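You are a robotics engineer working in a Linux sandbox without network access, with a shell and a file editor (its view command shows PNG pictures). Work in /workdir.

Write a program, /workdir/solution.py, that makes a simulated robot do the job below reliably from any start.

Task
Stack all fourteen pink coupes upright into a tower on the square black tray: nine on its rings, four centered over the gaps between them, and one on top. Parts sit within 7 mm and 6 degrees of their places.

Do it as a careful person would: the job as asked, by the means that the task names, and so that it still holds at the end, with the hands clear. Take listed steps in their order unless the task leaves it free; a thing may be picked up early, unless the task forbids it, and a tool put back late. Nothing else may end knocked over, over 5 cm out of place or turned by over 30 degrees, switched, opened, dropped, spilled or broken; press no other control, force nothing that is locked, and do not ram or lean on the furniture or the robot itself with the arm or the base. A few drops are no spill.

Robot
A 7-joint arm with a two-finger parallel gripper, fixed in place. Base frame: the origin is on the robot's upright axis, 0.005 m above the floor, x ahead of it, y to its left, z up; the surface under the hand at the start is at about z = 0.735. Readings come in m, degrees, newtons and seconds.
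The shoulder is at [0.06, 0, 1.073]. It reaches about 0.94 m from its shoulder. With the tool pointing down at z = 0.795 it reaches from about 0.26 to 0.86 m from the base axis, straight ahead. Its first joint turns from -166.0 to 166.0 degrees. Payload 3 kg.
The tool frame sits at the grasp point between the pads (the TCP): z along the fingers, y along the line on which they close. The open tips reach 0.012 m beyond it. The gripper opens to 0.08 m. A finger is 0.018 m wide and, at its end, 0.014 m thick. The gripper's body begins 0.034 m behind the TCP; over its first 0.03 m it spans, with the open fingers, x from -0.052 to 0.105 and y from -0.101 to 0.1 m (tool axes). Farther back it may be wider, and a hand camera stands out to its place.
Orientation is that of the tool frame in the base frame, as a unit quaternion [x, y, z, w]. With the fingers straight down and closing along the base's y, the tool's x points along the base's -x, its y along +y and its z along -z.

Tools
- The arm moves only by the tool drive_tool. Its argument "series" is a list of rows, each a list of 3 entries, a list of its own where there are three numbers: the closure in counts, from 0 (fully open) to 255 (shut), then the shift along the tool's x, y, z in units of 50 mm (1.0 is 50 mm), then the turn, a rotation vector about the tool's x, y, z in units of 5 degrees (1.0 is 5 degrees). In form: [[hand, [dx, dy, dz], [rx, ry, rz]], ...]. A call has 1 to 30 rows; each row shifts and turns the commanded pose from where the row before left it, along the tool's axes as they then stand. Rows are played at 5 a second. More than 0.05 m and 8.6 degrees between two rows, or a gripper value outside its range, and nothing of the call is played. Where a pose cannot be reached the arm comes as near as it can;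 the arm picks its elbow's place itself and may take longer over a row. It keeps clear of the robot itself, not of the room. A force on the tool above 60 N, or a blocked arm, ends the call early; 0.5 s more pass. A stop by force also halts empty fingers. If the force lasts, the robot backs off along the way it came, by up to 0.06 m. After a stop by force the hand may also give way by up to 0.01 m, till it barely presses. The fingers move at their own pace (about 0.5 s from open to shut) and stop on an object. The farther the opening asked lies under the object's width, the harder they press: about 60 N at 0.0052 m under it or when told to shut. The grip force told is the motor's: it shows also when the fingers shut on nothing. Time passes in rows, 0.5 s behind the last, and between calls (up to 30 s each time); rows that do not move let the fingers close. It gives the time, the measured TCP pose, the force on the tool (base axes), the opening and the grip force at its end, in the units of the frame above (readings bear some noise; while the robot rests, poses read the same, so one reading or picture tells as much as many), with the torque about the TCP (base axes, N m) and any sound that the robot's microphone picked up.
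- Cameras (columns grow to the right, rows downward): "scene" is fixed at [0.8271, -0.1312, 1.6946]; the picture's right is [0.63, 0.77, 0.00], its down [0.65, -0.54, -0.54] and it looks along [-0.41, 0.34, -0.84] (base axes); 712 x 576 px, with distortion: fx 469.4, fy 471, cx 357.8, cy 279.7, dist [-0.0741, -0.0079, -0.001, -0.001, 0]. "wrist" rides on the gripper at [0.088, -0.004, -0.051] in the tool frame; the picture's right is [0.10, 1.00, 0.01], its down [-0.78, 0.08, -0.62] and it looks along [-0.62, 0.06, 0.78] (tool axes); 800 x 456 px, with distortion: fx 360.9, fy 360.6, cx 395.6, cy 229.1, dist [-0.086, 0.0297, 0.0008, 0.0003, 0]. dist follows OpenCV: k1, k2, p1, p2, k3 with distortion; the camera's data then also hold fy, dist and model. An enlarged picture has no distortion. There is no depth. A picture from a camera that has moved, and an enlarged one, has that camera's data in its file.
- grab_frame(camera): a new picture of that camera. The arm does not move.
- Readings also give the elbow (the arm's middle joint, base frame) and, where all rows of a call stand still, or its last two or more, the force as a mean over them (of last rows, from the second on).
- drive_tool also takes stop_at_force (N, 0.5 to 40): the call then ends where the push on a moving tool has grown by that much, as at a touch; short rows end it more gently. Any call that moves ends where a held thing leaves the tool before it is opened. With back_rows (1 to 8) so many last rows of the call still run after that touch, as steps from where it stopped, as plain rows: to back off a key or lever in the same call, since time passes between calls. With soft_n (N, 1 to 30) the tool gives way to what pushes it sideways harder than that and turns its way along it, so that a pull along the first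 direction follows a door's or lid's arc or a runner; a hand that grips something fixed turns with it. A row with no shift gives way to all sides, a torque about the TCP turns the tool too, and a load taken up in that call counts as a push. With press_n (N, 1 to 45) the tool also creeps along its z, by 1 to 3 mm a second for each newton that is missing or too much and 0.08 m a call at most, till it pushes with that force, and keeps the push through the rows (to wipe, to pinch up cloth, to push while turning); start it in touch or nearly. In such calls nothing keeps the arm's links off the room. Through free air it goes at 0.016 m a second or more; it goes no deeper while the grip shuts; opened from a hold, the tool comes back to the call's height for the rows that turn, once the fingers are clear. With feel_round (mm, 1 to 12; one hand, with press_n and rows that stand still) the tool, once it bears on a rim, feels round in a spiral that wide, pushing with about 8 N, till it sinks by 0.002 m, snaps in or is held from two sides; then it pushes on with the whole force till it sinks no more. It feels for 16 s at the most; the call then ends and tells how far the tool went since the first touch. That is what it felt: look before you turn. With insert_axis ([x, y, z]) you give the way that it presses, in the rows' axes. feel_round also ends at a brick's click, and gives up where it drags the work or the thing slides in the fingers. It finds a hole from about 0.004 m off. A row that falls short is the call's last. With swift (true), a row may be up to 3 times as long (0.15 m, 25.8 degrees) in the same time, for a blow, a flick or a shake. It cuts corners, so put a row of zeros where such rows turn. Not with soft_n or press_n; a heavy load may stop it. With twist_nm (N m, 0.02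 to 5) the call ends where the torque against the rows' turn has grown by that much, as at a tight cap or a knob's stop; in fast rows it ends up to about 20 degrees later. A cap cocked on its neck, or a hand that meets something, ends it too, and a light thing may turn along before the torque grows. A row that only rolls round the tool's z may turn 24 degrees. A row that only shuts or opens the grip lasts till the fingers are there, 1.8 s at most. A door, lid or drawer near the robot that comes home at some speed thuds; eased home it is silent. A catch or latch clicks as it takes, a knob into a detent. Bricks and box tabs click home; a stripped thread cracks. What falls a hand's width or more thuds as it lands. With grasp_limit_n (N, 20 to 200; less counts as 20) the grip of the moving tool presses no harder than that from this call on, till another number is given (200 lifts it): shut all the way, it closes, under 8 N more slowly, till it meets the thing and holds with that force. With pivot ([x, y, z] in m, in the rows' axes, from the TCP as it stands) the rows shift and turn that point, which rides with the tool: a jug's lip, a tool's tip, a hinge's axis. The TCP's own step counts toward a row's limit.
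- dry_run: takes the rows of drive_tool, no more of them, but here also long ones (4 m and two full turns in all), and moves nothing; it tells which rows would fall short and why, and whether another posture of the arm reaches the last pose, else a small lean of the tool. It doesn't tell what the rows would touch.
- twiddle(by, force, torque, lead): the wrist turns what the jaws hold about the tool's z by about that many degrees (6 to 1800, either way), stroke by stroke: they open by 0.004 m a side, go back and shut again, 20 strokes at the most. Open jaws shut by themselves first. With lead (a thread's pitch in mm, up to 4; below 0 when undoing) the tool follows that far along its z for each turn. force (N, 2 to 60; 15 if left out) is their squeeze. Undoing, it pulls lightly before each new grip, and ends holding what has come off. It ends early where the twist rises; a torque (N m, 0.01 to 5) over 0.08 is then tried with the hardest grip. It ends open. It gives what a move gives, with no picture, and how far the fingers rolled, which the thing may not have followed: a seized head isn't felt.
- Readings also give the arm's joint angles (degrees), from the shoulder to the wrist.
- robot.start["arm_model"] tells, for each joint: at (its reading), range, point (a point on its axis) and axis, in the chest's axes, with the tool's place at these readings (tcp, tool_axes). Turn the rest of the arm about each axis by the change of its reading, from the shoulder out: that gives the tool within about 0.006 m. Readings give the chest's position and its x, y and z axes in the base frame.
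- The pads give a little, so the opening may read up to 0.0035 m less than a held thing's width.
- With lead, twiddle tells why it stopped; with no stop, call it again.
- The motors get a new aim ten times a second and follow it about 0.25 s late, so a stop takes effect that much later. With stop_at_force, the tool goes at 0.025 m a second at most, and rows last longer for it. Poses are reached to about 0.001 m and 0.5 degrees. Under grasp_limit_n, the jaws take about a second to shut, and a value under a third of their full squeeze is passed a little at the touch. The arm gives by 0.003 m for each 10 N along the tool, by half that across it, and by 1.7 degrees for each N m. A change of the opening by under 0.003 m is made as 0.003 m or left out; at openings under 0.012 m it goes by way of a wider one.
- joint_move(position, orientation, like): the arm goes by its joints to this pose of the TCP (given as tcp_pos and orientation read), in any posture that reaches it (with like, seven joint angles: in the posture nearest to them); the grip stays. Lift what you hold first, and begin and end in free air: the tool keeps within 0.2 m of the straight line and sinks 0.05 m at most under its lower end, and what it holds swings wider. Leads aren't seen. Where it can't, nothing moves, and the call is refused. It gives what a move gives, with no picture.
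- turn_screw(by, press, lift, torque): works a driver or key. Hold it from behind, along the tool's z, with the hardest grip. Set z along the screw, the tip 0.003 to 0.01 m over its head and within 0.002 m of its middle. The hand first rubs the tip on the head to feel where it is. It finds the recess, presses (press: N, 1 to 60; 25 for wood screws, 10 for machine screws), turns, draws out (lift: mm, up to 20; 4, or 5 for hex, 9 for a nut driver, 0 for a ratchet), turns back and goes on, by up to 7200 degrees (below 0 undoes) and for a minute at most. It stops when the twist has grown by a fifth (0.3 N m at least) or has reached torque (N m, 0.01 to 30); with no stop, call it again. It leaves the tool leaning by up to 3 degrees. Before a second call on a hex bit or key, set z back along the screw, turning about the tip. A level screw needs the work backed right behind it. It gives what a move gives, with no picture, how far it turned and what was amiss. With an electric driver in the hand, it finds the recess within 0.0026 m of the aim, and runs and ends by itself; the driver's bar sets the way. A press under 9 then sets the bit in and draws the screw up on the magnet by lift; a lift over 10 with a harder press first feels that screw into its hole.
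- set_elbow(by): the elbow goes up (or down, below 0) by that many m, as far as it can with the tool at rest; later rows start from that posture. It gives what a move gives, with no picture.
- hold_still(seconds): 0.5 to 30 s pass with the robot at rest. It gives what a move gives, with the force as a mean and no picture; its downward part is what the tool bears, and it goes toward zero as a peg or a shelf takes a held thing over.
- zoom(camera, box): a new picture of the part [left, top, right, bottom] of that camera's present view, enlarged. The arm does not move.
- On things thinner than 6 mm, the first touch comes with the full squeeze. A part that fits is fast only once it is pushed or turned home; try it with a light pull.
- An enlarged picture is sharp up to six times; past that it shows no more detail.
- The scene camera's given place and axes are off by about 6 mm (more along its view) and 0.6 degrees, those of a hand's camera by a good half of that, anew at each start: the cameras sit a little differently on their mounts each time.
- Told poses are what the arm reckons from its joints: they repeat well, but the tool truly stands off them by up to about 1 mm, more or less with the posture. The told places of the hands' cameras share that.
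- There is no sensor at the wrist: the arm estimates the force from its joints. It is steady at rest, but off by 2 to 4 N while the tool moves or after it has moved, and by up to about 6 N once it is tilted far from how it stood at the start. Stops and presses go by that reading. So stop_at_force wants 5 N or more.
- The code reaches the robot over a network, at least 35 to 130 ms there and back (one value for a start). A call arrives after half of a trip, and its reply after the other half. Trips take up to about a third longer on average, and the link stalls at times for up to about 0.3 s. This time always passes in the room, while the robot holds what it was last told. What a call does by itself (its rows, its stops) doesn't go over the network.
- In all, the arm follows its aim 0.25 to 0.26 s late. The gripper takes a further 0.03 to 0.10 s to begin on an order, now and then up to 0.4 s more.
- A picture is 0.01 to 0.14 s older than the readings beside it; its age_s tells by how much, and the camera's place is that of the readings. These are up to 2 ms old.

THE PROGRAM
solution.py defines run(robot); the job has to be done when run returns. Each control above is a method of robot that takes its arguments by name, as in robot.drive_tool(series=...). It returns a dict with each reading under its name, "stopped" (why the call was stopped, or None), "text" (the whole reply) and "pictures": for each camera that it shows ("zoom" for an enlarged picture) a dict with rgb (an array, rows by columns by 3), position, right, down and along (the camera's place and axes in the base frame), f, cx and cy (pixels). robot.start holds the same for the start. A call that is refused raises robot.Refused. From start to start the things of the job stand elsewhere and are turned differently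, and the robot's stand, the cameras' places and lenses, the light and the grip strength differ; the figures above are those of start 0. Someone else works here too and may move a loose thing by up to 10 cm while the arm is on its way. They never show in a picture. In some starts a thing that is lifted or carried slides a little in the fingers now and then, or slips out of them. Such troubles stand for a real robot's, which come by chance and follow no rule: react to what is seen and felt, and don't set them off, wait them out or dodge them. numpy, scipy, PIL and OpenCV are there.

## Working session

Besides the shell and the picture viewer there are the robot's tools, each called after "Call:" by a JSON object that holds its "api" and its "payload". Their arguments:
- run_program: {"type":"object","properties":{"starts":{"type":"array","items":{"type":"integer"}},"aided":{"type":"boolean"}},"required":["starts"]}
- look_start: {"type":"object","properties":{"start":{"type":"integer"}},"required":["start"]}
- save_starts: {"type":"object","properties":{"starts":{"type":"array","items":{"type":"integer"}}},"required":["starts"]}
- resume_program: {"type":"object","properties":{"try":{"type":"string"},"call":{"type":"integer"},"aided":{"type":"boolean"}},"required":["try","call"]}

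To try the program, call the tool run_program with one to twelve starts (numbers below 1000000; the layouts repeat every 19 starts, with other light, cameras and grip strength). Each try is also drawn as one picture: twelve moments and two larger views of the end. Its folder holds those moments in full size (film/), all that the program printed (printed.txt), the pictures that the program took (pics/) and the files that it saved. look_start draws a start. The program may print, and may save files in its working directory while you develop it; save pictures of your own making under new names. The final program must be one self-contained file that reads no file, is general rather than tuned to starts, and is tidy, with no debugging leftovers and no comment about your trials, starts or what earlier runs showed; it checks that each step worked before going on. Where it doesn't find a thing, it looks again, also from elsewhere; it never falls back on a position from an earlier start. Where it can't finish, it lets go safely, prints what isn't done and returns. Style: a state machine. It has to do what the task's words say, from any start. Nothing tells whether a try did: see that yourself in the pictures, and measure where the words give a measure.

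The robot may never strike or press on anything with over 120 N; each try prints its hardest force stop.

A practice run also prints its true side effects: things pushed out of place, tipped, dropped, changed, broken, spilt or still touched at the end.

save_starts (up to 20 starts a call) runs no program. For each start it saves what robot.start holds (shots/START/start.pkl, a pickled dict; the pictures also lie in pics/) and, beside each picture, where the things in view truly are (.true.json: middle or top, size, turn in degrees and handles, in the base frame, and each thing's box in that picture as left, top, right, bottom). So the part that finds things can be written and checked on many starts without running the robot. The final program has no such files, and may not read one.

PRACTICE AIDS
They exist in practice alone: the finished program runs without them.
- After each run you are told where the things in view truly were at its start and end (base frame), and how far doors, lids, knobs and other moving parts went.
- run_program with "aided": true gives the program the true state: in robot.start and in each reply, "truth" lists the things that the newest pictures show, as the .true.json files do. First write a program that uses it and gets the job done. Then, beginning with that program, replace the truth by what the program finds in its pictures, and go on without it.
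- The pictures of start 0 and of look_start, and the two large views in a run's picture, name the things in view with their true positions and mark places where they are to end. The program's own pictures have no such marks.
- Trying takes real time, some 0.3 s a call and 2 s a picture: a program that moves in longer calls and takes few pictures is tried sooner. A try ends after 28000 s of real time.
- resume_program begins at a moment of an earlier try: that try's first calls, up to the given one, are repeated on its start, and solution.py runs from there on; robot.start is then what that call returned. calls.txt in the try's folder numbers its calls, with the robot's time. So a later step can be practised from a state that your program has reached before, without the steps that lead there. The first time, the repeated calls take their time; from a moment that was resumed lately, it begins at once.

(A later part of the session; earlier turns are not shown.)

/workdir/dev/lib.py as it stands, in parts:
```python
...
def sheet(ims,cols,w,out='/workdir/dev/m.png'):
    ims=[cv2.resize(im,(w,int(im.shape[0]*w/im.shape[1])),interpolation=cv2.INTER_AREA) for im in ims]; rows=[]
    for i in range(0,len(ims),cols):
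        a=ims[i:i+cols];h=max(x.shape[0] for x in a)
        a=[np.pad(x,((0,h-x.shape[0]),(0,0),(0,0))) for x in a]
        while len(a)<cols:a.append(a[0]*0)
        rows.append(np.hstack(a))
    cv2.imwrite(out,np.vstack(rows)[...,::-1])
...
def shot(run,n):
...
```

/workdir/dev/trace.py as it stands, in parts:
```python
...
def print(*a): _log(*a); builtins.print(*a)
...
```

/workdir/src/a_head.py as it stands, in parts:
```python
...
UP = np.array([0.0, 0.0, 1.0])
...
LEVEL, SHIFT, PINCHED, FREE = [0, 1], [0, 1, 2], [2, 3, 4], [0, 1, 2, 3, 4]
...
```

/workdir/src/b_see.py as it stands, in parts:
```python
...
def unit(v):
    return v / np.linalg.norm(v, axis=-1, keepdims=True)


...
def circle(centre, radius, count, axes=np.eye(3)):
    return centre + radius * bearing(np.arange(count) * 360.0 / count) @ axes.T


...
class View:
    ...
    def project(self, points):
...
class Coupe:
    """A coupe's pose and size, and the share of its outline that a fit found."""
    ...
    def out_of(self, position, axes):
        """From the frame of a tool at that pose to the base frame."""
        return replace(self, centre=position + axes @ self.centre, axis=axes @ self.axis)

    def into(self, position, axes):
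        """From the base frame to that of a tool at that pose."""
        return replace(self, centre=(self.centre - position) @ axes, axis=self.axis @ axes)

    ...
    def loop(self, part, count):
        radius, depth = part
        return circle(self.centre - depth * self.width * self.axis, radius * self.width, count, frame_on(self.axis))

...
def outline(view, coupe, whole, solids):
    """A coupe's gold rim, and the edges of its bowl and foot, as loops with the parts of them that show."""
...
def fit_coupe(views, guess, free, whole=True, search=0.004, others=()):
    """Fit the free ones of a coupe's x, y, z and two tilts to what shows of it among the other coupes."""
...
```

Call:
{"api": "run_program", "payload": {"starts": [54,56,57,58,59,60], "aided": true}}

```text
start 54: the program ran to its end; ended at 821 s after 480 calls; force stops 0; side effects: none; picture: runs/020_start54/film.png
truly, at the start (base frame, m): square drip tray middle [0.362, 0.358, 0.745], turned -61.0 degrees; tasting coupe middle [0.034, 0.677, 0.781], turned -177.0 degrees; tasting coupe middle [0.021, 0.573, 0.781], turned -112.0 degrees; tasting coupe middle [0.089, 0.61, 0.781], turned 56.0 degrees; tasting coupe middle [0.072, 0.527, 0.781], turned 107.0 degrees; tasting coupe middle [0.142, 0.556, 0.781], turned 78.0 degrees; tasting coupe middle [0.142, 0.489, 0.781], turned -17.0 degrees; tasting coupe middle [0.238, 0.518, 0.781], turned 53.0 degrees; tasting coupe middle [0.5, 0.213, 0.781], turned 71.0 degrees; tasting coupe middle [0.516, 0.136, 0.781], turned -125.0 degrees; tasting coupe middle [0.58, 0.188, 0.781], turned 24.0 degrees; tasting coupe middle [0.576, 0.088, 0.781], turned 75.0 degrees; tasting coupe middle [0.662, 0.137, 0.781], turned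 -148.0 degrees; tasting coupe middle [0.672, 0.068, 0.781], turned 77.0 degrees; tasting coupe middle [0.746, 0.078, 0.781], turned 97.0 degrees; pink tube middle [0.585, 0.326, 0.777], turned -45.0 degrees
truly, at the end (base frame, m): square drip tray middle [0.362, 0.358, 0.745], turned -61.0 degrees; tasting coupe middle [0.373, 0.396, 0.852], turned -176.0 degrees; tasting coupe middle [0.441, 0.337, 0.78], turned -177.0 degrees; tasting coupe middle [0.283, 0.379, 0.78], turned 34.0 degrees; tasting coupe middle [0.384, 0.436, 0.78], turned 178.0 degrees; tasting coupe middle [0.322, 0.368, 0.852], turned 148.0 degrees; tasting coupe middle [0.334, 0.406, 0.78], turned -25.0 degrees; tasting coupe middle [0.349, 0.319, 0.852], turned -138.0 degrees; tasting coupe middle [0.362, 0.357, 0.78], turned 70.0 degrees; tasting coupe middle [0.361, 0.357, 0.924], turned 37.0 degrees; tasting coupe middle [0.413, 0.385, 0.78], turned 24.0 degrees; tasting coupe middle [0.391, 0.305, 0.78], turned 105.0 degrees; tasting coupe middle [0.309, 0.328, 0.78], turned -144.0 degrees; tasting coupe middle [0.338, 0.279, 0.78], turned 12.0 degrees; tasting coupe middle [0.404, 0.347, 0.852], turned 131.0 degrees
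drop at 1 call 58
drop at 3 call 130
The tower stands.
FIN1 CAL1 SUR9 CHO22 APP20 GRA18 CAR18 SET16 REL16 REC4 FIN1
WORST 3.5 0

start 56: the program ran to its end; ended at 813 s after 486 calls; force stops 0; side effects: none; picture: runs/020_start56/film.png
truly, at the start (base frame, m): square drip tray middle [0.471, 0.378, 0.747], turned -44.0 degrees; tasting coupe middle [0.135, 0.723, 0.781], turned -129.0 degrees; tasting coupe middle [0.125, 0.652, 0.781], turned 157.0 degrees; tasting coupe middle [0.196, 0.678, 0.781], turned -5.0 degrees; tasting coupe middle [0.188, 0.586, 0.781], turned 129.0 degrees; tasting coupe middle [0.253, 0.611, 0.781], turned 62.0 degrees; tasting coupe middle [0.234, 0.525, 0.781], turned -100.0 degrees; tasting coupe middle [0.308, 0.529, 0.781], turned -100.0 degrees; tasting coupe middle [0.649, 0.291, 0.781], turned -26.0 degrees; tasting coupe middle [0.656, 0.195, 0.781], turned 75.0 degrees; tasting coupe middle [0.729, 0.264, 0.781], turned -127.0 degrees; tasting coupe middle [0.721, 0.152, 0.781], turned -93.0 degrees; tasting coupe middle [0.797, 0.185, 0.781], turned -42.0 degrees; tasting coupe middle [0.791, 0.113, 0.781], turned -2.0 degrees; tasting coupe middle [0.852, 0.141, 0.781], turned -124.0 degrees; pink tube middle [0.666, 0.437, 0.778], turned -21.0 degrees
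truly, at the end (base frame, m): square drip tray middle [0.471, 0.378, 0.747], turned -44.0 degrees; tasting coupe middle [0.43, 0.377, 0.849], turned -130.0 degrees; tasting coupe middle [0.511, 0.378, 0.849], turned 106.0 degrees; tasting coupe middle [0.47, 0.417, 0.849], turned 20.0 degrees; tasting coupe middle [0.551, 0.38, 0.779], turned 83.0 degrees; tasting coupe middle [0.47, 0.458, 0.779], turned 107.0 degrees; tasting coupe middle [0.431, 0.338, 0.779], turned -125.0 degrees; tasting coupe middle [0.51, 0.418, 0.779], turned -99.0 degrees; tasting coupe middle [0.47, 0.378, 0.779], turned -26.0 degrees; tasting coupe middle [0.431, 0.417, 0.779], turned 39.0 degrees; tasting coupe middle [0.512, 0.339, 0.779], turned -77.0 degrees; tasting coupe middle [0.471, 0.378, 0.918], turned 0.0 degrees; tasting coupe middle [0.471, 0.299, 0.779], turned -57.0 degrees; tasting coupe middle [0.391, 0.377, 0.779], turned 43.0 degrees; tasting coupe middle [0.47, 0.339, 0.849], turned -163.0 degrees
drop at 6 call 143
drop at 11 call 312
The tower stands.
FIN1 CAL1 SUR8 CHO21 APP19 GRA19 CAR19 SET17 REL17 REC2 FIN1
WORST 2.0 0

start 57: the program ran to its end; ended at 769 s after 461 calls; force stops 0; side effects: none; picture: runs/020_start57/film.png
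truly, at the start (base frame, m): square drip tray middle [0.433, 0.402, 0.74], turned -46.0 degrees; tasting coupe middle [0.073, 0.762, 0.775], turned 119.0 degrees; tasting coupe middle [0.072, 0.653, 0.775], turned -164.0 degrees; tasting coupe middle [0.166, 0.671, 0.775], turned 57.0 degrees; tasting coupe middle [0.148, 0.576, 0.775], turned 163.0 degrees; tasting coupe middle [0.21, 0.601, 0.775], turned -144.0 degrees; tasting coupe middle [0.19, 0.511, 0.775], turned 113.0 degrees; tasting coupe middle [0.274, 0.568, 0.775], turned 148.0 degrees; tasting coupe middle [0.579, 0.257, 0.775], turned 49.0 degrees; tasting coupe middle [0.548, 0.17, 0.775], turned 93.0 degrees; tasting coupe middle [0.63, 0.213, 0.775], turned 73.0 degrees; tasting coupe middle [0.613, 0.121, 0.775], turned 26.0 degrees; tasting coupe middle [0.717, 0.147, 0.775], turned -32.0 degrees; tasting coupe middle [0.697, 0.047, 0.775], turned 38.0 degrees; tasting coupe middle [0.807, 0.072, 0.775], turned -156.0 degrees; serving tray middle [0.663, 0.143, 0.74], turned -41.0 degrees
truly, at the end (base frame, m): square drip tray middle [0.433, 0.402, 0.74], turned -46.0 degrees; tasting coupe middle [0.431, 0.362, 0.844], turned 75.0 degrees; tasting coupe middle [0.433, 0.442, 0.844], turned -164.0 degrees; tasting coupe middle [0.433, 0.402, 0.914], turned 120.0 degrees; tasting coupe middle [0.435, 0.483, 0.774], turned -167.0 degrees; tasting coupe middle [0.473, 0.36, 0.774], turned -105.0 degrees; tasting coupe middle [0.351, 0.403, 0.774], turned 71.0 degrees; tasting coupe middle [0.512, 0.401, 0.774], turned -161.0 degrees; tasting coupe middle [0.433, 0.401, 0.774], turned 87.0 degrees; tasting coupe middle [0.394, 0.443, 0.774], turned 158.0 degrees; tasting coupe middle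 [0.475, 0.442, 0.774], turned 118.0 degrees; tasting coupe middle [0.392, 0.363, 0.774], turned 26.0 degrees; tasting coupe middle [0.432, 0.322, 0.774], turned -77.0 degrees; tasting coupe middle [0.473, 0.402, 0.844], turned 88.0 degrees; tasting coupe middle [0.391, 0.402, 0.844], turned -155.0 degrees
drop at 1 call 58
drop at 8 call 230
The tower stands.
FIN1 CAL1 SUR8 CHO21 APP19 GRA19 CAR19 SET16 REL16 REC3 FIN1
WORST 1.8 0

start 58: the program ran to its end; ended at 874 s after 515 calls; force stops 0; side effects: none; picture: runs/020_start58/film.png
truly, at the start (base frame, m): square drip tray middle [0.455, 0.335, 0.745], turned -30.0 degrees; tasting coupe middle [0.095, 0.652, 0.783], turned 139.0 degrees; tasting coupe middle [0.102, 0.578, 0.783], turned 30.0 degrees; tasting coupe middle [0.172, 0.614, 0.783], turned -146.0 degrees; tasting coupe middle [0.175, 0.513, 0.783], turned -172.0 degrees; tasting coupe middle [0.24, 0.571, 0.783], turned -129.0 degrees; tasting coupe middle [0.242, 0.478, 0.783], turned 23.0 degrees; tasting coupe middle [0.345, 0.512, 0.783], turned -4.0 degrees; tasting coupe middle [0.644, 0.195, 0.783], turned 136.0 degrees; tasting coupe middle [0.627, 0.11, 0.783], turned -136.0 degrees; tasting coupe middle [0.707, 0.133, 0.783], turned -30.0 degrees; tasting coupe middle [0.717, 0.03, 0.783], turned 23.0 degrees; tasting coupe middle [0.787, 0.066, 0.783], turned 176.0 degrees; tasting coupe middle [0.78, -0.012, 0.783], turned 72.0 degrees; tasting coupe middle [0.848, 0.023, 0.783], turned 120.0 degrees; pink tube middle [0.646, 0.336, 0.774], turned -7.0 degrees
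truly, at the end (base frame, m): square drip tray middle [0.455, 0.335, 0.745], turned -30.0 degrees; tasting coupe middle [0.413, 0.323, 0.86], turned 139.0 degrees; tasting coupe middle [0.479, 0.248, 0.782], turned 90.0 degrees; tasting coupe middle [0.431, 0.421, 0.782], turned -75.0 degrees; tasting coupe middle [0.454, 0.335, 0.938], turned -6.0 degrees; tasting coupe middle [0.423, 0.28, 0.782], turned -116.0 degrees; tasting coupe middle [0.488, 0.39, 0.782], turned 13.0 degrees; tasting coupe middle [0.542, 0.359, 0.782], turned -125.0 degrees; tasting coupe middle [0.456, 0.335, 0.782], turned 131.0 degrees; tasting coupe middle [0.401, 0.367, 0.782], turned -166.0 degrees; tasting coupe middle [0.51, 0.304, 0.782], turned -56.0 degrees; tasting coupe middle [0.369, 0.312, 0.782], turned 87.0 degrees; tasting coupe middle [0.499, 0.347, 0.86], turned 171.0 degrees; tasting coupe middle [0.444, 0.379, 0.86], turned 92.0 degrees; tasting coupe middle [0.468, 0.29, 0.86], turned -175.0 degrees
drop at 0 call 41
drop at 5 call 204
The tower stands.
FIN1 CAL1 SUR9 CHO22 APP20 GRA19 CAR19 REC3 SET17 REL17 FIN1
WORST 2.1 0

start 59: the program ran to its end; ended at 639 s after 389 calls; force stops 0; side effects: none; picture: runs/020_start59/film.png
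truly, at the start (base frame, m): square drip tray middle [0.48, 0.322, 0.749], turned -66.0 degrees; tasting coupe middle [0.173, 0.723, 0.785], turned 38.0 degrees; tasting coupe middle [0.124, 0.655, 0.785], turned -127.0 degrees; tasting coupe middle [0.194, 0.636, 0.785], turned 172.0 degrees; tasting coupe middle [0.155, 0.576, 0.785], turned 59.0 degrees; tasting coupe middle [0.228, 0.558, 0.785], turned -48.0 degrees; tasting coupe middle [0.196, 0.46, 0.785], turned -39.0 degrees; tasting coupe middle [0.267, 0.487, 0.785], turned 88.0 degrees; tasting coupe middle [0.612, 0.198, 0.785], turned -174.0 degrees; tasting coupe middle [0.572, 0.105, 0.785], turned -139.0 degrees; tasting coupe middle [0.638, 0.131, 0.785], turned -53.0 degrees; tasting coupe middle [0.608, 0.026, 0.785], turned 11.0 degrees; tasting coupe middle [0.706, 0.036, 0.785], turned 144.0 degrees; tasting coupe middle [0.648, -0.055, 0.785], turned -168.0 degrees; tasting coupe middle [0.723, -0.05, 0.785], turned 43.0 degrees; gold z letter middle [0.448, 0.541, 0.779], turned -51.0 degrees
truly, at the end (base frame, m): square drip tray middle [0.48, 0.322, 0.749], turned -66.0 degrees; tasting coupe middle [0.465, 0.282, 0.859], turned -17.0 degrees; tasting coupe middle [0.439, 0.335, 0.859], turned -127.0 degrees; tasting coupe middle [0.495, 0.36, 0.859], turned 172.0 degrees; tasting coupe middle [0.447, 0.242, 0.785], turned -5.0 degrees; tasting coupe middle [0.4, 0.35, 0.785], turned -18.0 degrees; tasting coupe middle [0.424, 0.297, 0.785], turned -40.0 degrees; tasting coupe middle [0.505, 0.265, 0.785], turned 108.0 degrees; tasting coupe middle [0.479, 0.321, 0.785], turned 161.0 degrees; tasting coupe middle [0.535, 0.346, 0.785], turned -138.0 degrees; tasting coupe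 middle [0.455, 0.376, 0.785], turned 39.0 degrees; tasting coupe middle [0.511, 0.401, 0.785], turned 46.0 degrees; tasting coupe middle [0.56, 0.29, 0.785], turned -179.0 degrees; tasting coupe middle [0.479, 0.319, 0.934], turned 176.0 degrees; tasting coupe middle [0.52, 0.305, 0.859], turned 83.0 degrees
drop at 2 call 75
drop at 6 call 167
The tower stands.
FIN1 CAL1 SUR7 CHO19 APP17 GRA17 CAR17 SET14 REL14 REC3 FIN1
WORST 3.2 0

start 60: the program ran to its end; ended at 1142 s after 686 calls; force stops 0; side effects: none; picture: runs/020_start60/film.png
truly, at the start (base frame, m): square drip tray middle [0.33, 0.365, 0.742], turned -50.0 degrees; tasting coupe middle [0.047, 0.748, 0.78], turned 107.0 degrees; tasting coupe middle [-0.02, 0.669, 0.78], turned -100.0 degrees; tasting coupe middle [0.102, 0.679, 0.78], turned -7.0 degrees; tasting coupe middle [0.045, 0.609, 0.78], turned 109.0 degrees; tasting coupe middle [0.147, 0.599, 0.78], turned -23.0 degrees; tasting coupe middle [0.116, 0.504, 0.78], turned 163.0 degrees; tasting coupe middle [0.199, 0.545, 0.78], turned 67.0 degrees; tasting coupe middle [0.518, 0.245, 0.78], turned 173.0 degrees; tasting coupe middle [0.461, 0.172, 0.78], turned -79.0 degrees; tasting coupe middle [0.572, 0.158, 0.78], turned -14.0 degrees; tasting coupe middle [0.514, 0.093, 0.78], turned 115.0 degrees; tasting coupe middle [0.603, 0.08, 0.78], turned -77.0 degrees; tasting coupe middle [0.575, 0.013, 0.78], turned -128.0 degrees; tasting coupe middle [0.677, 0.029, 0.78], turned -138.0 degrees; gold z letter middle [0.345, 0.583, 0.774], turned -44.0 degrees
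truly, at the end (base frame, m): square drip tray middle [0.33, 0.365, 0.742], turned -50.0 degrees; tasting coupe middle [0.374, 0.363, 0.858], turned -156.0 degrees; tasting coupe middle [0.323, 0.275, 0.779], turned -160.0 degrees; tasting coupe middle [0.419, 0.358, 0.779], turned -75.0 degrees; tasting coupe middle [0.24, 0.373, 0.779], turned 85.0 degrees; tasting coupe middle [0.329, 0.364, 0.937], turned -23.0 degrees; tasting coupe middle [0.29, 0.412, 0.779], turned -162.0 degrees; tasting coupe middle [0.327, 0.319, 0.858], turned -53.0 degrees; tasting coupe middle [0.33, 0.364, 0.779], turned 173.0 degrees; tasting coupe middle [0.378, 0.405, 0.779], turned -79.0 degrees; tasting coupe middle [0.372, 0.314, 0.779], turned 20.0 degrees; tasting coupe middle [0.282, 0.323, 0.779], turned 115.0 degrees; tasting coupe middle [0.338, 0.453, 0.779], turned -47.0 degrees; tasting coupe middle [0.286, 0.369, 0.858], turned -7.0 degrees; tasting coupe middle [0.334, 0.41, 0.858], turned -133.0 degrees
drop at 3 call 92
drop at 8 call 262
The tower stands.
FIN1 CAL1 SUR13 CHO26 APP24 GRA24 CAR26 SET22 REL20 REC6 FIN1
WORST 2.4 0
```

```bash
cd /workdir; cat dev/st.py | head -30; python3 dev/st.py 54 57 58 59 60 | cut -c1-170
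```

```text
import sys,glob,re
# story of the odd parts of a run, in short
for a in sys.argv[1:]:
    a,*rng=a.split(':'); lo,hi=map(int,rng) if rng else (0,9999)
    r=sorted(glob.glob(f'/workdir/runs/*_start{a}'))[-1]; print('==',r.split('/')[-1]); n=0; st=''; odd=False; last=''; seen=set()
    for l in open(r+'/log.txt'):
        l=re.sub(' +',' ',l.strip()); m=re.match(r'#(\d+)',l)
        if m: n=int(m[1])
        out=None
        if re.fullmatch('[A-Z_]+',l):
            if l=='RECOVER' or (st,l)==('SET_DOWN','CARRY'): out=f'{st}->{l} '+re.sub(r' q \[.*?\]|; the commanded.*','',last)[:150]
            st=l
        elif l.startswith('TRUE tasting') and not l.endswith(' 0'): out=l[13:]
        elif l.startswith('STOCK'):
            o=[c for c in l.split('cpu')[1].split(' ',2)[2].split('|') if ' t0 ' not in c]
            if o or 'STOCK 14' not in l: out=l.split('[')[0]+'|'.join(o)
        elif l.startswith('next_pick'):
            odd='None' in l[-6:] or ' t0 ' not in l or int(re.search(r'lean (\d+)',l)[1])>25
            if odd: out=l
        elif st=='CARRY' and (l.startswith('parking') and 'None' not in l[-6:] or l.startswith('laying')): out=l
        elif odd and l.startswith('HOLD') or 'INJECT' in l or 'Error' in l or 'moved True' in l: out=l
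        if out and lo<=n<=hi: print(n,out.replace("'",''))
        if not l.endswith('pic') and not l.startswith('TRUE'): last=l
== 020_start54
57 INJECT row 5 of 12
57 coupe [0.151, 0.54, 0.783] 176
59 CARRY->RECOVER #59 drive t104 [326.9 452.4 933.3] F [-2.5, -0.3, 1.6] op 0.0 0.1 injected
75 STOCK 13 changed True cpu 11.1 
89 STOCK 14 changed True cpu 22.0 [153.4 553.3 750.5] t168 s0.41
129 INJECT row 9 of 14
129 coupe [0.447, 0.156, 0.768] 81
131 CARRY->RECOVER #131 drive t244 [406.6 284.7 934.1] F [-1.5, 0.8, 0.9] op 0.0 0.1 injected
147 STOCK 14 changed True cpu 12.5 [482.4 166.2 774.1] t80 s0.66|[149.8 541.3 747.2] t177 s0.50
200 CONTRADICTED->RECOVER CONTRADICTED
216 STOCK 14 changed False cpu 10.8 [482.9 166.4 773.6] t80 s0.69|[149.8 540.9 747. ] t177 s0.50
283 STOCK 14 changed False cpu 12.2 [482.6 166.3 774.4] t80 s0.71|[149.6 541.1 747.5] t177 s0.52
323 coupe [0.209, 0.506, 0.771] 86
341 next_pick cpu 0.9 ([482.6 166.3 774.4] t80 s0.71, None, slant 48 twist -3 lean 34)
348 parking cpu 0.3 ([509.6 205.4 816.1] t0 s0.70, None, slant 48 twist 25 lean 48)
350 HOLD [-2.9 0. -2.6] [-43.3 -1.2] 0.71
353 HOLD [-2.9 0. -2.6] [-43.3 -1. ] 0.76
361 CONTRADICTED->RECOVER CONTRADICTED
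377 STOCK 14 changed True cpu 14.2 [179.8 527.7 772.2] t87 s0.65
381 next_pick cpu 0.4 ([179.8 527.7 772.2] t87 s0.65, None, slant 40 twist 70 lean 47)
388 parking cpu 0.1 ([525.4 135.7 816.1] t0 s0.70, None, slant 40 twist 39 lean 40)
391 HOLD [-3.3 -0. -3.9] [-36.2 -0.8] 0.69
394 HOLD [-3.2 0. -3.8] [-36.5 -0.8] 0.73
461 next_pick cpu 0.0 None
476 next_pick cpu 0.0 None
== 020_start57
57 INJECT row 8 of 12
57 coupe [0.439, 0.318, 0.763] 86
59 CARRY->RECOVER #59 drive t102 [473.8 441.8 927.7] F [0.7, -0.4, 0.1] op 0.0 27.7 injected
76 STOCK 14 changed True cpu 9.9 [403.1 316.5 766.7] t86 s0.56
79 next_pick cpu 0.2 ([403.1 316.5 766.7] t86 s0.56, None, slant 40 twist 139 lean 46)
86 parking cpu 0.0 ([512.9 401.2 808.9] t0 s0.00, None, slant 40 twist 78 lean 40)
88 HOLD [-2.4 0. -2.9] [-36.6 -0.5] 0.63
91 HOLD [-2.4 0. -2.9] [-36.9 0.6] 0.60
138 CARRY->RECOVER #138 drive t234 [189. 510.6 899.7] F [1.1, -0.3, -0.9] op 0.0395 0.1 stopped in row 4: the held thing left the tool
229 INJECT row 9 of 17
229 coupe [0.332, 0.578, 0.762] 91
231 CARRY->RECOVER #231 drive t388 [334.8 449.1 929.9] F [-0.3, 0.3, -1.4] op 0.0 8.3 injected
249 STOCK 14 changed True cpu 11.3 [344.6 610. 760.8] t94 s0.61
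255 next_pick cpu 0.6 ([344.6 610. 760.8] t94 s0.61, None, slant 96 twist 1 lean 2)
261 laying cpu 0.1 ([530.9 174.6 765.9] t86 s0.00, None, slant 96 twist 147 lean 10)
269 coupe [0.565, 0.167, 0.764] 87
288 STOCK 14 changed True cpu 11.9 [529.7 174.9 766.4] t87 s0.83
320 STOCK 14 changed False cpu 13.3 [529.8 174.8 765.7] t87 s0.82
403 STOCK 14 changed False cpu 14.6 [529.9 174.8 767.4] t86 s0.82
407 next_pick cpu 0.5 ([529.9 174.8 767.4] t86 s0.82, None, slant 40 twist 147 lean 46)
414 parking cpu 0.3 ([582.9 247.5 808.9] t0 s0.73, None, slant 40 twist 20 lean 40)
417 HOLD [-2. -0. -2.4] [-38.1 0. ] 0.60
420 HOLD [-1.9 -0. -2.3] [-37.8 0. ] 0.62
440 next_pick cpu 0.0 None
457 next_pick cpu 0.0 None
== 020_start58
40 INJECT row 7 of 12
40 coupe [0.434, 0.49, 0.768] 90
42 CARRY->RECOVER #42 drive t75 [436.8 364.6 933.8] F [-0.1, 1.0, -0.7] op 0.0 0.0 injected
58 STOCK 14 changed True cpu 9.3 [450.5 526.6 765.9] t94 s0.54
69 next_pick cpu 0.4 ([450.5 526.6 765.9] t94 s0.54, None, slant 96 twist 14 lean 2)
75 laying cpu 0.0 ([425. 331.8 773.8] t86 s0.00, None, slant 96 twist 144 lean 10)
83 coupe [0.463, 0.335, 0.771] 87
103 STOCK 14 changed True cpu 12.1 [424. 329.6 776.4] t87 s0.46
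107 next_pick cpu 0.3 ([424. 329.6 776.4] t87 s0.46, None, slant 40 twist 145 lean 47)
115 parking cpu 0.0 ([542.4 358.7 821.6] t0 s0.00, None, slant 40 twist 3 lean 40)
118 HOLD [-3.8 -0. -4.5] [-35.4 0.4] 0.90
121 HOLD [-3.6 -0. -4.3] [-35.2 -0.1] 0.83
203 INJECT row 6 of 15
203 coupe [0.314, 0.479, 0.772] 86
205 CARRY->RECOVER #205 drive t347 [286.6 408.7 933. ] F [-0.8, -0.4, 0.5] op 0.0 0.1 injected
221 STOCK 14 changed True cpu 10.7 [348.8 495.1 775.3] t89 s0.43
232 next_pick cpu 0.6 ([348.8 495.1 775.3] t89 s0.43, None, slant 72 twist -33 lean 18)
239 laying cpu 0.0 ([621.7 176.4 773.8] t86 s0.00, None, slant 72 twist 178 lean 14)
248 coupe [0.668, 0.193, 0.77] 82
266 STOCK 14 changed True cpu 10.9 [632.7 176.1 775.5] t83 s0.66
304 APPROACH->RECOVER fit [716.6 27.2 821.6] t0 s0.12 d [-0.6 -2.4 0. ]
321 STOCK 14 changed True cpu 11.2 [632.5 175.9 776.3] t83 s0.68
370 STOCK 14 changed False cpu 12.0 [632.6 176. 776.8] t83 s0.67
453 STOCK 14 changed False cpu 12.7 [632.6 176. 776.9] t83 s0.65
458 next_pick cpu 0.5 ([632.6 176. 776.9] t83 s0.65, None, slant 40 twist 188 lean 44)
465 parking cpu 0.2 ([334.1 513.5 821.6] t0 s0.58, None, slant 40 twist -22 lean 40)
468 HOLD [-2.7 0. -3.2] [-35.2 0.2] 0.64
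472 HOLD [-2.9 0. -3.5] [-35.3 0.7] 0.63
494 next_pick cpu 0.0 None
511 next_pick cpu 0.0 None
== 020_start59
74 INJECT row 11 of 14
76 CARRY->RECOVER #76 drive t138 [455.2 376.7 937.6] F [-0.7, 0.7, -0.3] op 0.0 49.9 injected
166 INJECT row 5 of 14
168 CARRY->RECOVER #168 drive t295 [651.5 131.1 937.9] F [-0.2, 0.8, -0.8] op 0.0 50.6 injected
225 CARRY->RECOVER #225 drive t389 [647.7 -54.9 918.2] F [1.1, 0.2, -2.3] op 0.0455 0.0 stopped in row 5: the held thing left the tool
370 next_pick cpu 0.0 None
385 next_pick cpu 0.0 None
== 020_start60
91 INJECT row 8 of 14
91 coupe [0.219, 0.494, 0.766] 83
93 CARRY->RECOVER #93 drive t160 [329.1 373. 929.5] F [-1.1, 1.1, -1.5] op 0.0 0.1 injected
109 STOCK 14 changed True cpu 10.9 [185. 515.6 769.4] t84 s0.67
114 next_pick cpu 0.4 ([185. 515.6 769.4] t84 s0.67, None, slant 72 twist 73 lean 13)
121 laying cpu 0.0 ([488.5 236.3 770.8] t86 s0.00, None, slant 72 twist 146 lean 15)
129 coupe [0.528, 0.226, 0.771] 91
147 STOCK 14 changed True cpu 10.1 [488.2 232.4 771.4] t91 s0.70
153 coupe [0.103, 0.64, 0.769] 86
154 CARRY->RECOVER #154 drive t261 [147.2 600.4 914.3] F [-0.7, 1.2, 0.7] op 0.0298 0.1 stopped in row 5: the held thing left the tool
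154 coupe [0.102, 0.623, 0.769] 86
170 STOCK 14 changed True cpu 10.2 [488.1 232.1 772.2] t91 s0.72|[ 62.3 625.3 772.5] t87 s0.50
244 coupe [0.104, 0.655, 0.769] 86
261 INJECT row 9 of 16
261 coupe [0.598, 0.031, 0.769] 86
263 CARRY->RECOVER #263 drive t453 [398. 196.5 929.7] F [0.0, -0.2, 0.2] op 0.0 0.0 injected
281 STOCK 14 changed True cpu 11.0 [574.4 63. 771.9] t86 s0.83|[488.2 232.4 772.1] t91 s0.71|[ 66.1 665.2 771.1] t88 s0.65
315 STOCK 14 changed False cpu 12.6 [574.1 62.9 772.1] t86 s0.83|[488. 232.1 772.1] t91 s0.71|[ 66. 665.3 770.6] t88 s0.64
322 CARRY->RECOVER #322 drive t556 [ 47.3 748.9 914.6] F [1.6, 1.5, -0.4] op 0.043 0.0 stopped in row 5: the held thing left the tool
339 STOCK 14 changed True cpu 12.8 [574.5 63. 772. ] t86 s0.83|[488.2 232.3 771.9] t91 s0.69|[ 66. 665. 771.6] t88 s0.64
383 SET_DOWN->RECOVER #383 drive t656 [375.8 362.7 906.6] F [1.3, 0.7, -1.7] op 0.0589 19.9
399 STOCK 13 changed False cpu 14.5 [574.3 62.9 772.1] t86 s0.86|[488.6 232.8 770.3] t92 s0.72|[ 65.9 664.7 771.7] t87 s0.68
423 SET_DOWN->RECOVER #423 drive t719 [375. 362.5 906.4] F [0.2, 0.7, -0.2] op 0.0588 19.8
438 STOCK 13 changed False cpu 13.9 [574.6 63. 771.5] t86 s0.86|[488.5 233. 770.1] t92 s0.75|[ 65.8 664.4 772.4] t87 s0.69
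458 next_pick cpu 1.4 ([574.6 63. 771.5] t86 s0.86, None, slant 48 twist 121 lean 38)
466 parking cpu 0.7 ([470.8 167.1 819.2] t0 s0.61, None, slant 48 twist 33 lean 48)
468 HOLD [-4.1 -0. -3.7] [-43.4 -0.9] 0.60
471 HOLD [-4. 0. -3.6] [-43.2 -0.7] 0.67
504 next_pick cpu 1.4 ([488.5 233. 770.1] t92 s0.75, None, slant 96 twist -36 lean 7)
510 laying cpu 0.3 ([179.4 521.4 770.8] t86 s0.00, None, slant 96 twist -6 lean 10)
519 coupe [0.2, 0.562, 0.766] 83
539 STOCK 14 changed True cpu 12.9 [182.3 527.6 770.6] t83 s0.75|[ 65.7 665. 771.7] t88 s0.70
543 next_pick cpu 0.9 ([182.3 527.6 770.6] t83 s0.75, None, slant 40 twist 167 lean 43)
551 parking cpu 0.4 ([519.8 233.1 819.2] t0 s0.64, None, slant 40 twist 28 lean 40)
554 HOLD [-3.5 -0. -4.1] [-37.3 2.3] 0.62
558 HOLD [-3.6 0. -4.2] [-37.2 2.3] 0.61
580 STOCK 14 changed True cpu 14.0 [ 66. 665.2 771.1] t88 s0.69
629 STOCK 14 changed False cpu 12.6 [ 66.1 664.6 772. ] t88 s0.67
631 next_pick cpu 0.7 ([ 66.1 664.6 772. ] t88 s0.67, None, slant 40 twist 77 lean 48)
638 parking cpu 0.5 ([519.8 233.1 819.2] t0 s0.64, None, slant 40 twist 28 lean 40)
641 HOLD [-3.1 -0. -3.7] [-35.8 1.3] 0.66
645 HOLD [-3.8 0. -4.6] [-35.2 2.7] 0.59
667 next_pick cpu 0.0 None
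682 next_pick cpu 0.0 None
```

```bash
cd /workdir; cat dev/lg.sh; dev/lg.sh 60 362 386 | cut -c1-190; dev/lg.sh 60 438 456 | cut -c1-190; dev/lg.sh 54 192 201 | cut -c1-150
```

```text
#!/bin/sh
# lg.sh start from to
r=$(ls -d /workdir/runs/*_start$1 | tail -1)
sed -n "/#$2 /,/#$3 /p" $r/log.txt | grep -v " pic$" | sed "s/  */ /g; s/; the comm.*//; s/the force on the tool changed by as much as was asked/touch/; ${Q:-s/ q \[[^]]*\]//}" | cut -c1-${W:-170}
 #362 drive t627 [ 375.3 363. 1006.2] F [-0.5, 0.6, 0.6] op 0.0589 19.8 
 #363 drive t632 [375.9 362.1 918.3] F [0.3, 0.4, 1.2] op 0.0589 19.8 
 HOLD [ -0.3 0.1 -11.7] [-6.4 0.6] 0.65
 #365 drive t633 [376.3 362.6 918. ] F [-0.4, 0.7, -0.2] op 0.0589 19.8 
 #366 drive t637 [375.7 363.5 895.1] F [0.0, 1.6, 2.0] op 0.0589 19.9 stopped in row 15: touch
 #367 drive t638 [375.9 364. 895.1] F [0.4, 0.9, 1.6] op 0.0589 19.8 stopped in row 3: touch
 #368 drive t639 [375.8 363.4 906.2] F [1.1, 1.4, -0.9] op 0.0589 19.6 
 HOLD [ -0.4 0.1 -12. ] [-6.4 0.5] 0.66
 #370 drive t640 [376. 362.7 907.2] F [0.7, 1.5, -0.4] op 0.0589 19.8 
 #371 drive t642 [375.9 363. 894.9] F [0.7, 1.4, 0.4] op 0.0589 20.4 stopped in row 8: touch
 #372 drive t644 [375.8 363.7 894.9] F [0.7, 1.9, 0.4] op 0.0589 19.6 stopped in row 3: touch
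 #373 drive t645 [375.6 363.2 906.7] F [0.7, 1.2, -2.4] op 0.0589 20.1 
 HOLD [ -0.3 0.1 -11.9] [-6.5 0.7] 0.64
 #375 drive t646 [375.6 362.1 906.5] F [0.7, 1.7, -2.0] op 0.0589 19.9 
 #376 drive t648 [375.8 362.5 895.1] F [0.7, 1.0, 1.9] op 0.0589 20.2 stopped in row 8: touch
 #377 drive t649 [375.6 363.1 894.8] F [0.8, 0.9, 1.3] op 0.0589 19.5 stopped in row 3: touch
 #378 drive t650 [375.3 362.3 906.5] F [1.0, 0.8, -1.2] op 0.0589 20.5 
 HOLD [ -0.4 0.1 -12.3] [-6.6 0.7] 0.63
 #380 drive t652 [375.1 363.2 906.5] F [1.2, 0.3, -1.5] op 0.0589 19.7 
 #381 drive t654 [375.5 363.1 894.8] F [0.7, 1.5, 1.0] op 0.0589 19.9 stopped in row 9: touch
 #382 drive t655 [375.7 363. 894.9] F [1.0, 1.5, 0.0] op 0.0589 19.7 stopped in row 3: touch
 #383 drive t656 [375.8 362.7 906.6] F [1.3, 0.7, -1.7] op 0.0589 19.9 
RECOVER
SURVEY
 #384 drive t659 [ 376.5 362.4 1110.5] F [-0.4, 0.9, -1.6] op 0.0589 19.7 
 #385 drive t662 [ 578.9 74.8 1111.6] F [-0.9, 1.6, -0.3] op 0.0589 19.7 
 TRAY moved False [330.4 365.5 740.4] 40.4 64.07
 STOCK 13 changed False cpu 13.9 [329.7 364.5 819.2] t0 s0.68|[377.6 405.7 819.2] t0 s0.75|[289.1 412.8 819.2] t0 s0.62|[371.9 315.3 819.2] t0 s0.60|[282.5 323.7 819.2] t
CARRY
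 seating cpu 0.1 ('[375.6 361.9 898. ] t0 s0.00', (0.5, -0.5, 1), 'slant 7 twist 80 lean 7')
 #439 drive t752 [375.8 363.3 990.2] F [-0.1, 1.4, 0.5] op 0.0589 20.3 
SET_DOWN
 HOLD [ -0.4 0.1 -12.3] [-7.3 0.3] 0.62
 #441 drive t753 [375. 363.4 990.1] F [0.1, 0.9, -0.1] op 0.0589 20.3 
 #442 drive t757 [374.8 363.3 911.3] F [-0.4, 0.9, 1.3] op 0.0589 19.6 
 HOLD [ 0.4 0.1 -6.2] [-4.2 0.3] 0.56
 #444 drive t759 [375.9 362.4 911.4] F [-0.5, 1.5, 0.1] op 0.0588 20.2 
 #445 drive t761 [375.1 362. 894.1] F [-0.9, 0.9, 2.3] op 0.0589 20.0 stopped in row 11: touch
 #446 drive t763 [375.1 362.1 894. ] F [-1.3, 1.2, 2.0] op 0.0589 19.6 stopped in row 3: touch
RELEASE
 #447 drive t764 [375.1 362.1 893.9] F [-1.0, 1.6, 0.4] op 0.0688 0.0 
 TRUE tasting coupe [0.374, 0.363, 0.858] 0
 #448 drive t765 [375.3 362.3 890.9] F [-0.9, 1.3, 0.9] op 0.0688 0.1 
 #449 drive t766 [375.1 362.3 913.9] F [0.1, 0.7, -1.0] op 0.0688 0.1 
 fit [373.9 363.3 898. ] t0 s0.77 d [-1.7 1.4 0. ]
 fit [377.9 359.5 919.5] t0 s0.32 d [ 2.3 -2.4 1.5]
CHOOSE
 seating cpu 0.0 None
 parking cpu 0.0 None
 seating cpu 0.0 None
 parking cpu 0.0 None
 seating cpu 0.0 None
 parking cpu 0.0 None
 seating cpu 0.0 None
 parking cpu 0.0 None
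 #451 dry every row is in reach
 seating cpu 0.0 None
 parking cpu 0.0 None
 #452 dry every row is in reach
 seating cpu 0.0 None
 parking cpu 0.0 None
 #453 dry every row is in reach
 seating cpu 0.0 None
 parking cpu 0.0 None
 #454 dry every row is in reach
 seating cpu 0.0 None
 parking cpu 0.1 None
 #455 dry every row is in reach
 seating cpu 0.0 None
 parking cpu 0.1 None
 #456 dry every row is in reach
 HOLD [ 0. -0. -5.8] [0.2 0.1] 0.86
 #193 drive t357 [385. 437.2 834.2] F [-0.4, -2.1, 0.2] op 0.0544 18.2 
 #194 drive t360 [385.2 437. 809.5] F [-1.9, -0.6, 2.8] op 0.0541 21.2 stopped in row 15: touch
RELEASE
 #195 drive t361 [385.2 437. 809.5] F [-1.8, -0.7, 2.6] op 0.064 0.0 
 TRUE tasting coupe [0.384, 0.436, 0.78] 0
 #196 drive t362 [384.8 437.3 807. ] F [-0.8, -1.2, 2.7] op 0.064 0.0 
 #197 drive t364 [385. 437.2 829. ] F [0.1, -0.9, 0.8] op 0.064 0.1 
 fit [384.8 436. 816.1] t0 s0.65 d [-0.5 -1.6 0. ]
 fit [382.2 435.7 838.5] t0 s0.21 d [-3. -1.8 2.4]
CHOOSE
 seating cpu 0.1 ('[442.7 335.3 816.1] t0 s0.00', (1, -1, 0), 'slant 0 twist -56 lean 0')
 next_pick cpu 0.3 ('[117.1 566.8 816.1] t0 s0.50', None, 'slant 0 twist 31 lean 0')
APPROACH
 #199 drive t368 [116.6 565.5 890.9] F [-1.8, -0.5, 0.2] op 0.0681 0.0 
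 fit [116.1 566.4 816.1] t0 s0.78 d [-1.1 -0.4 0. ]
 CONTRADICTED
RECOVER
 #201 drive t369 [116.8 565.5 891. ] F [-1.6, -0.5, 0.2] op 0.064 0.0 
```

```bash
cd /workdir; dev/lg.sh 60 356 363 | cut -c1-190; cd dev; cat > t22.py <<'EOF'
from lib import *
ims=[]
for n in (361,364,443):
    v=shot(60,n); v.hand=v.hand[:2]; p,R=v.d['p'],v.d['R']; W=v.table.width
    tr=min([t for t in v.d['truth'] if t['name']=='tasting coupe'],key=lambda t:np.linalg.norm(t['centre']-p+.035*UP)); print(n,p,tr['centre'],tr['size'],tr['tilt'])
    im=cv2.resize(v.rgb,None,fx=2,fy=2,interpolation=cv2.INTER_CUBIC)
    for g,col in ((Coupe(-.005*UP,-UP,W),(0,255,0)),(Coupe(-.012*UP,unit(np.array([-.11,0,-1])),W),(0,0,255))):
        f=fit_coupe([v],g.out_of(p,R),PINCHED); h=f.into(p,R); print('   ',h.centre*1000,np.degrees(h.axis[:2]),f.share)
        for loop,shown,*_ in outline(v,f,True,[]):
            for q in v.project(loop[shown]): cv2.circle(im,(int(2*q[0]+1),int(2*q[1]+1)),2,col,-1)
    ims.append(im[:,400:1200])
sheet(ims,3,620)
EOF
python3 t22.py
```

```text
 #356 drive t617 [ 46.3 739.1 839.5] F [0.1, 0.6, 2.3] op 0.0733 0.0 
 fit [ 46.2 739.1 819.2] t0 s0.69 d [0.1 0.2 0. ]
GRASP
 #358 drive t620 [ 47.1 739.6 814.1] F [0.3, 0.4, 2.3] op 0.0733 0.1 
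 #359 drive t621 [ 47.2 739.6 814.2] F [0.5, 0.3, 2.3] op 0.06 19.1 
CARRY
 seating cpu 0.1 ('[375.6 361.9 898. ] t0 s0.00', (0.5, -0.5, 1), 'slant 0 twist 41 lean 0')
 #360 drive t626 [ 374.5 361.5 1006.4] F [-0.9, 1.3, -0.1] op 0.0589 20.2 
SET_DOWN
 HOLD [-0. -0. -5.7] [-3. 0.8] 0.58
 #362 drive t627 [ 375.3 363. 1006.2] F [-0.5, 0.6, 0.6] op 0.0589 19.8 
 #363 drive t632 [375.9 362.1 918.3] F [0.3, 0.4, 1.2] op 0.0589 19.8 
361 [0.37 0.36 1.01] [0.375, 0.356, 0.972] [0.061, 0.061, 0.079] 1
    [-0.   -0.   -5.67] [-2.99  0.75] 0.5766423357664233
    [ -0.    -0.   -12.51] [-6.22  0.74] 0.6146788990825688
364 [0.38 0.36 0.92] [0.376, 0.358, 0.884] [0.061, 0.061, 0.079] 3
    [-0.02  0.01 -5.43] [-3.15  0.27] 0.5882352941176471
    [  0.01  -0.   -11.83] [-6.23  0.3 ] 0.6851851851851852
443 [0.37 0.36 0.91] [0.376, 0.362, 0.877] [0.061, 0.061, 0.079] 7
    [-0.09  0.   -5.72] [-3.35  0.15] 0.4852941176470588
    [ -0.09   0.   -12.75] [-7.54  0.82] 0.5545454545454546
```

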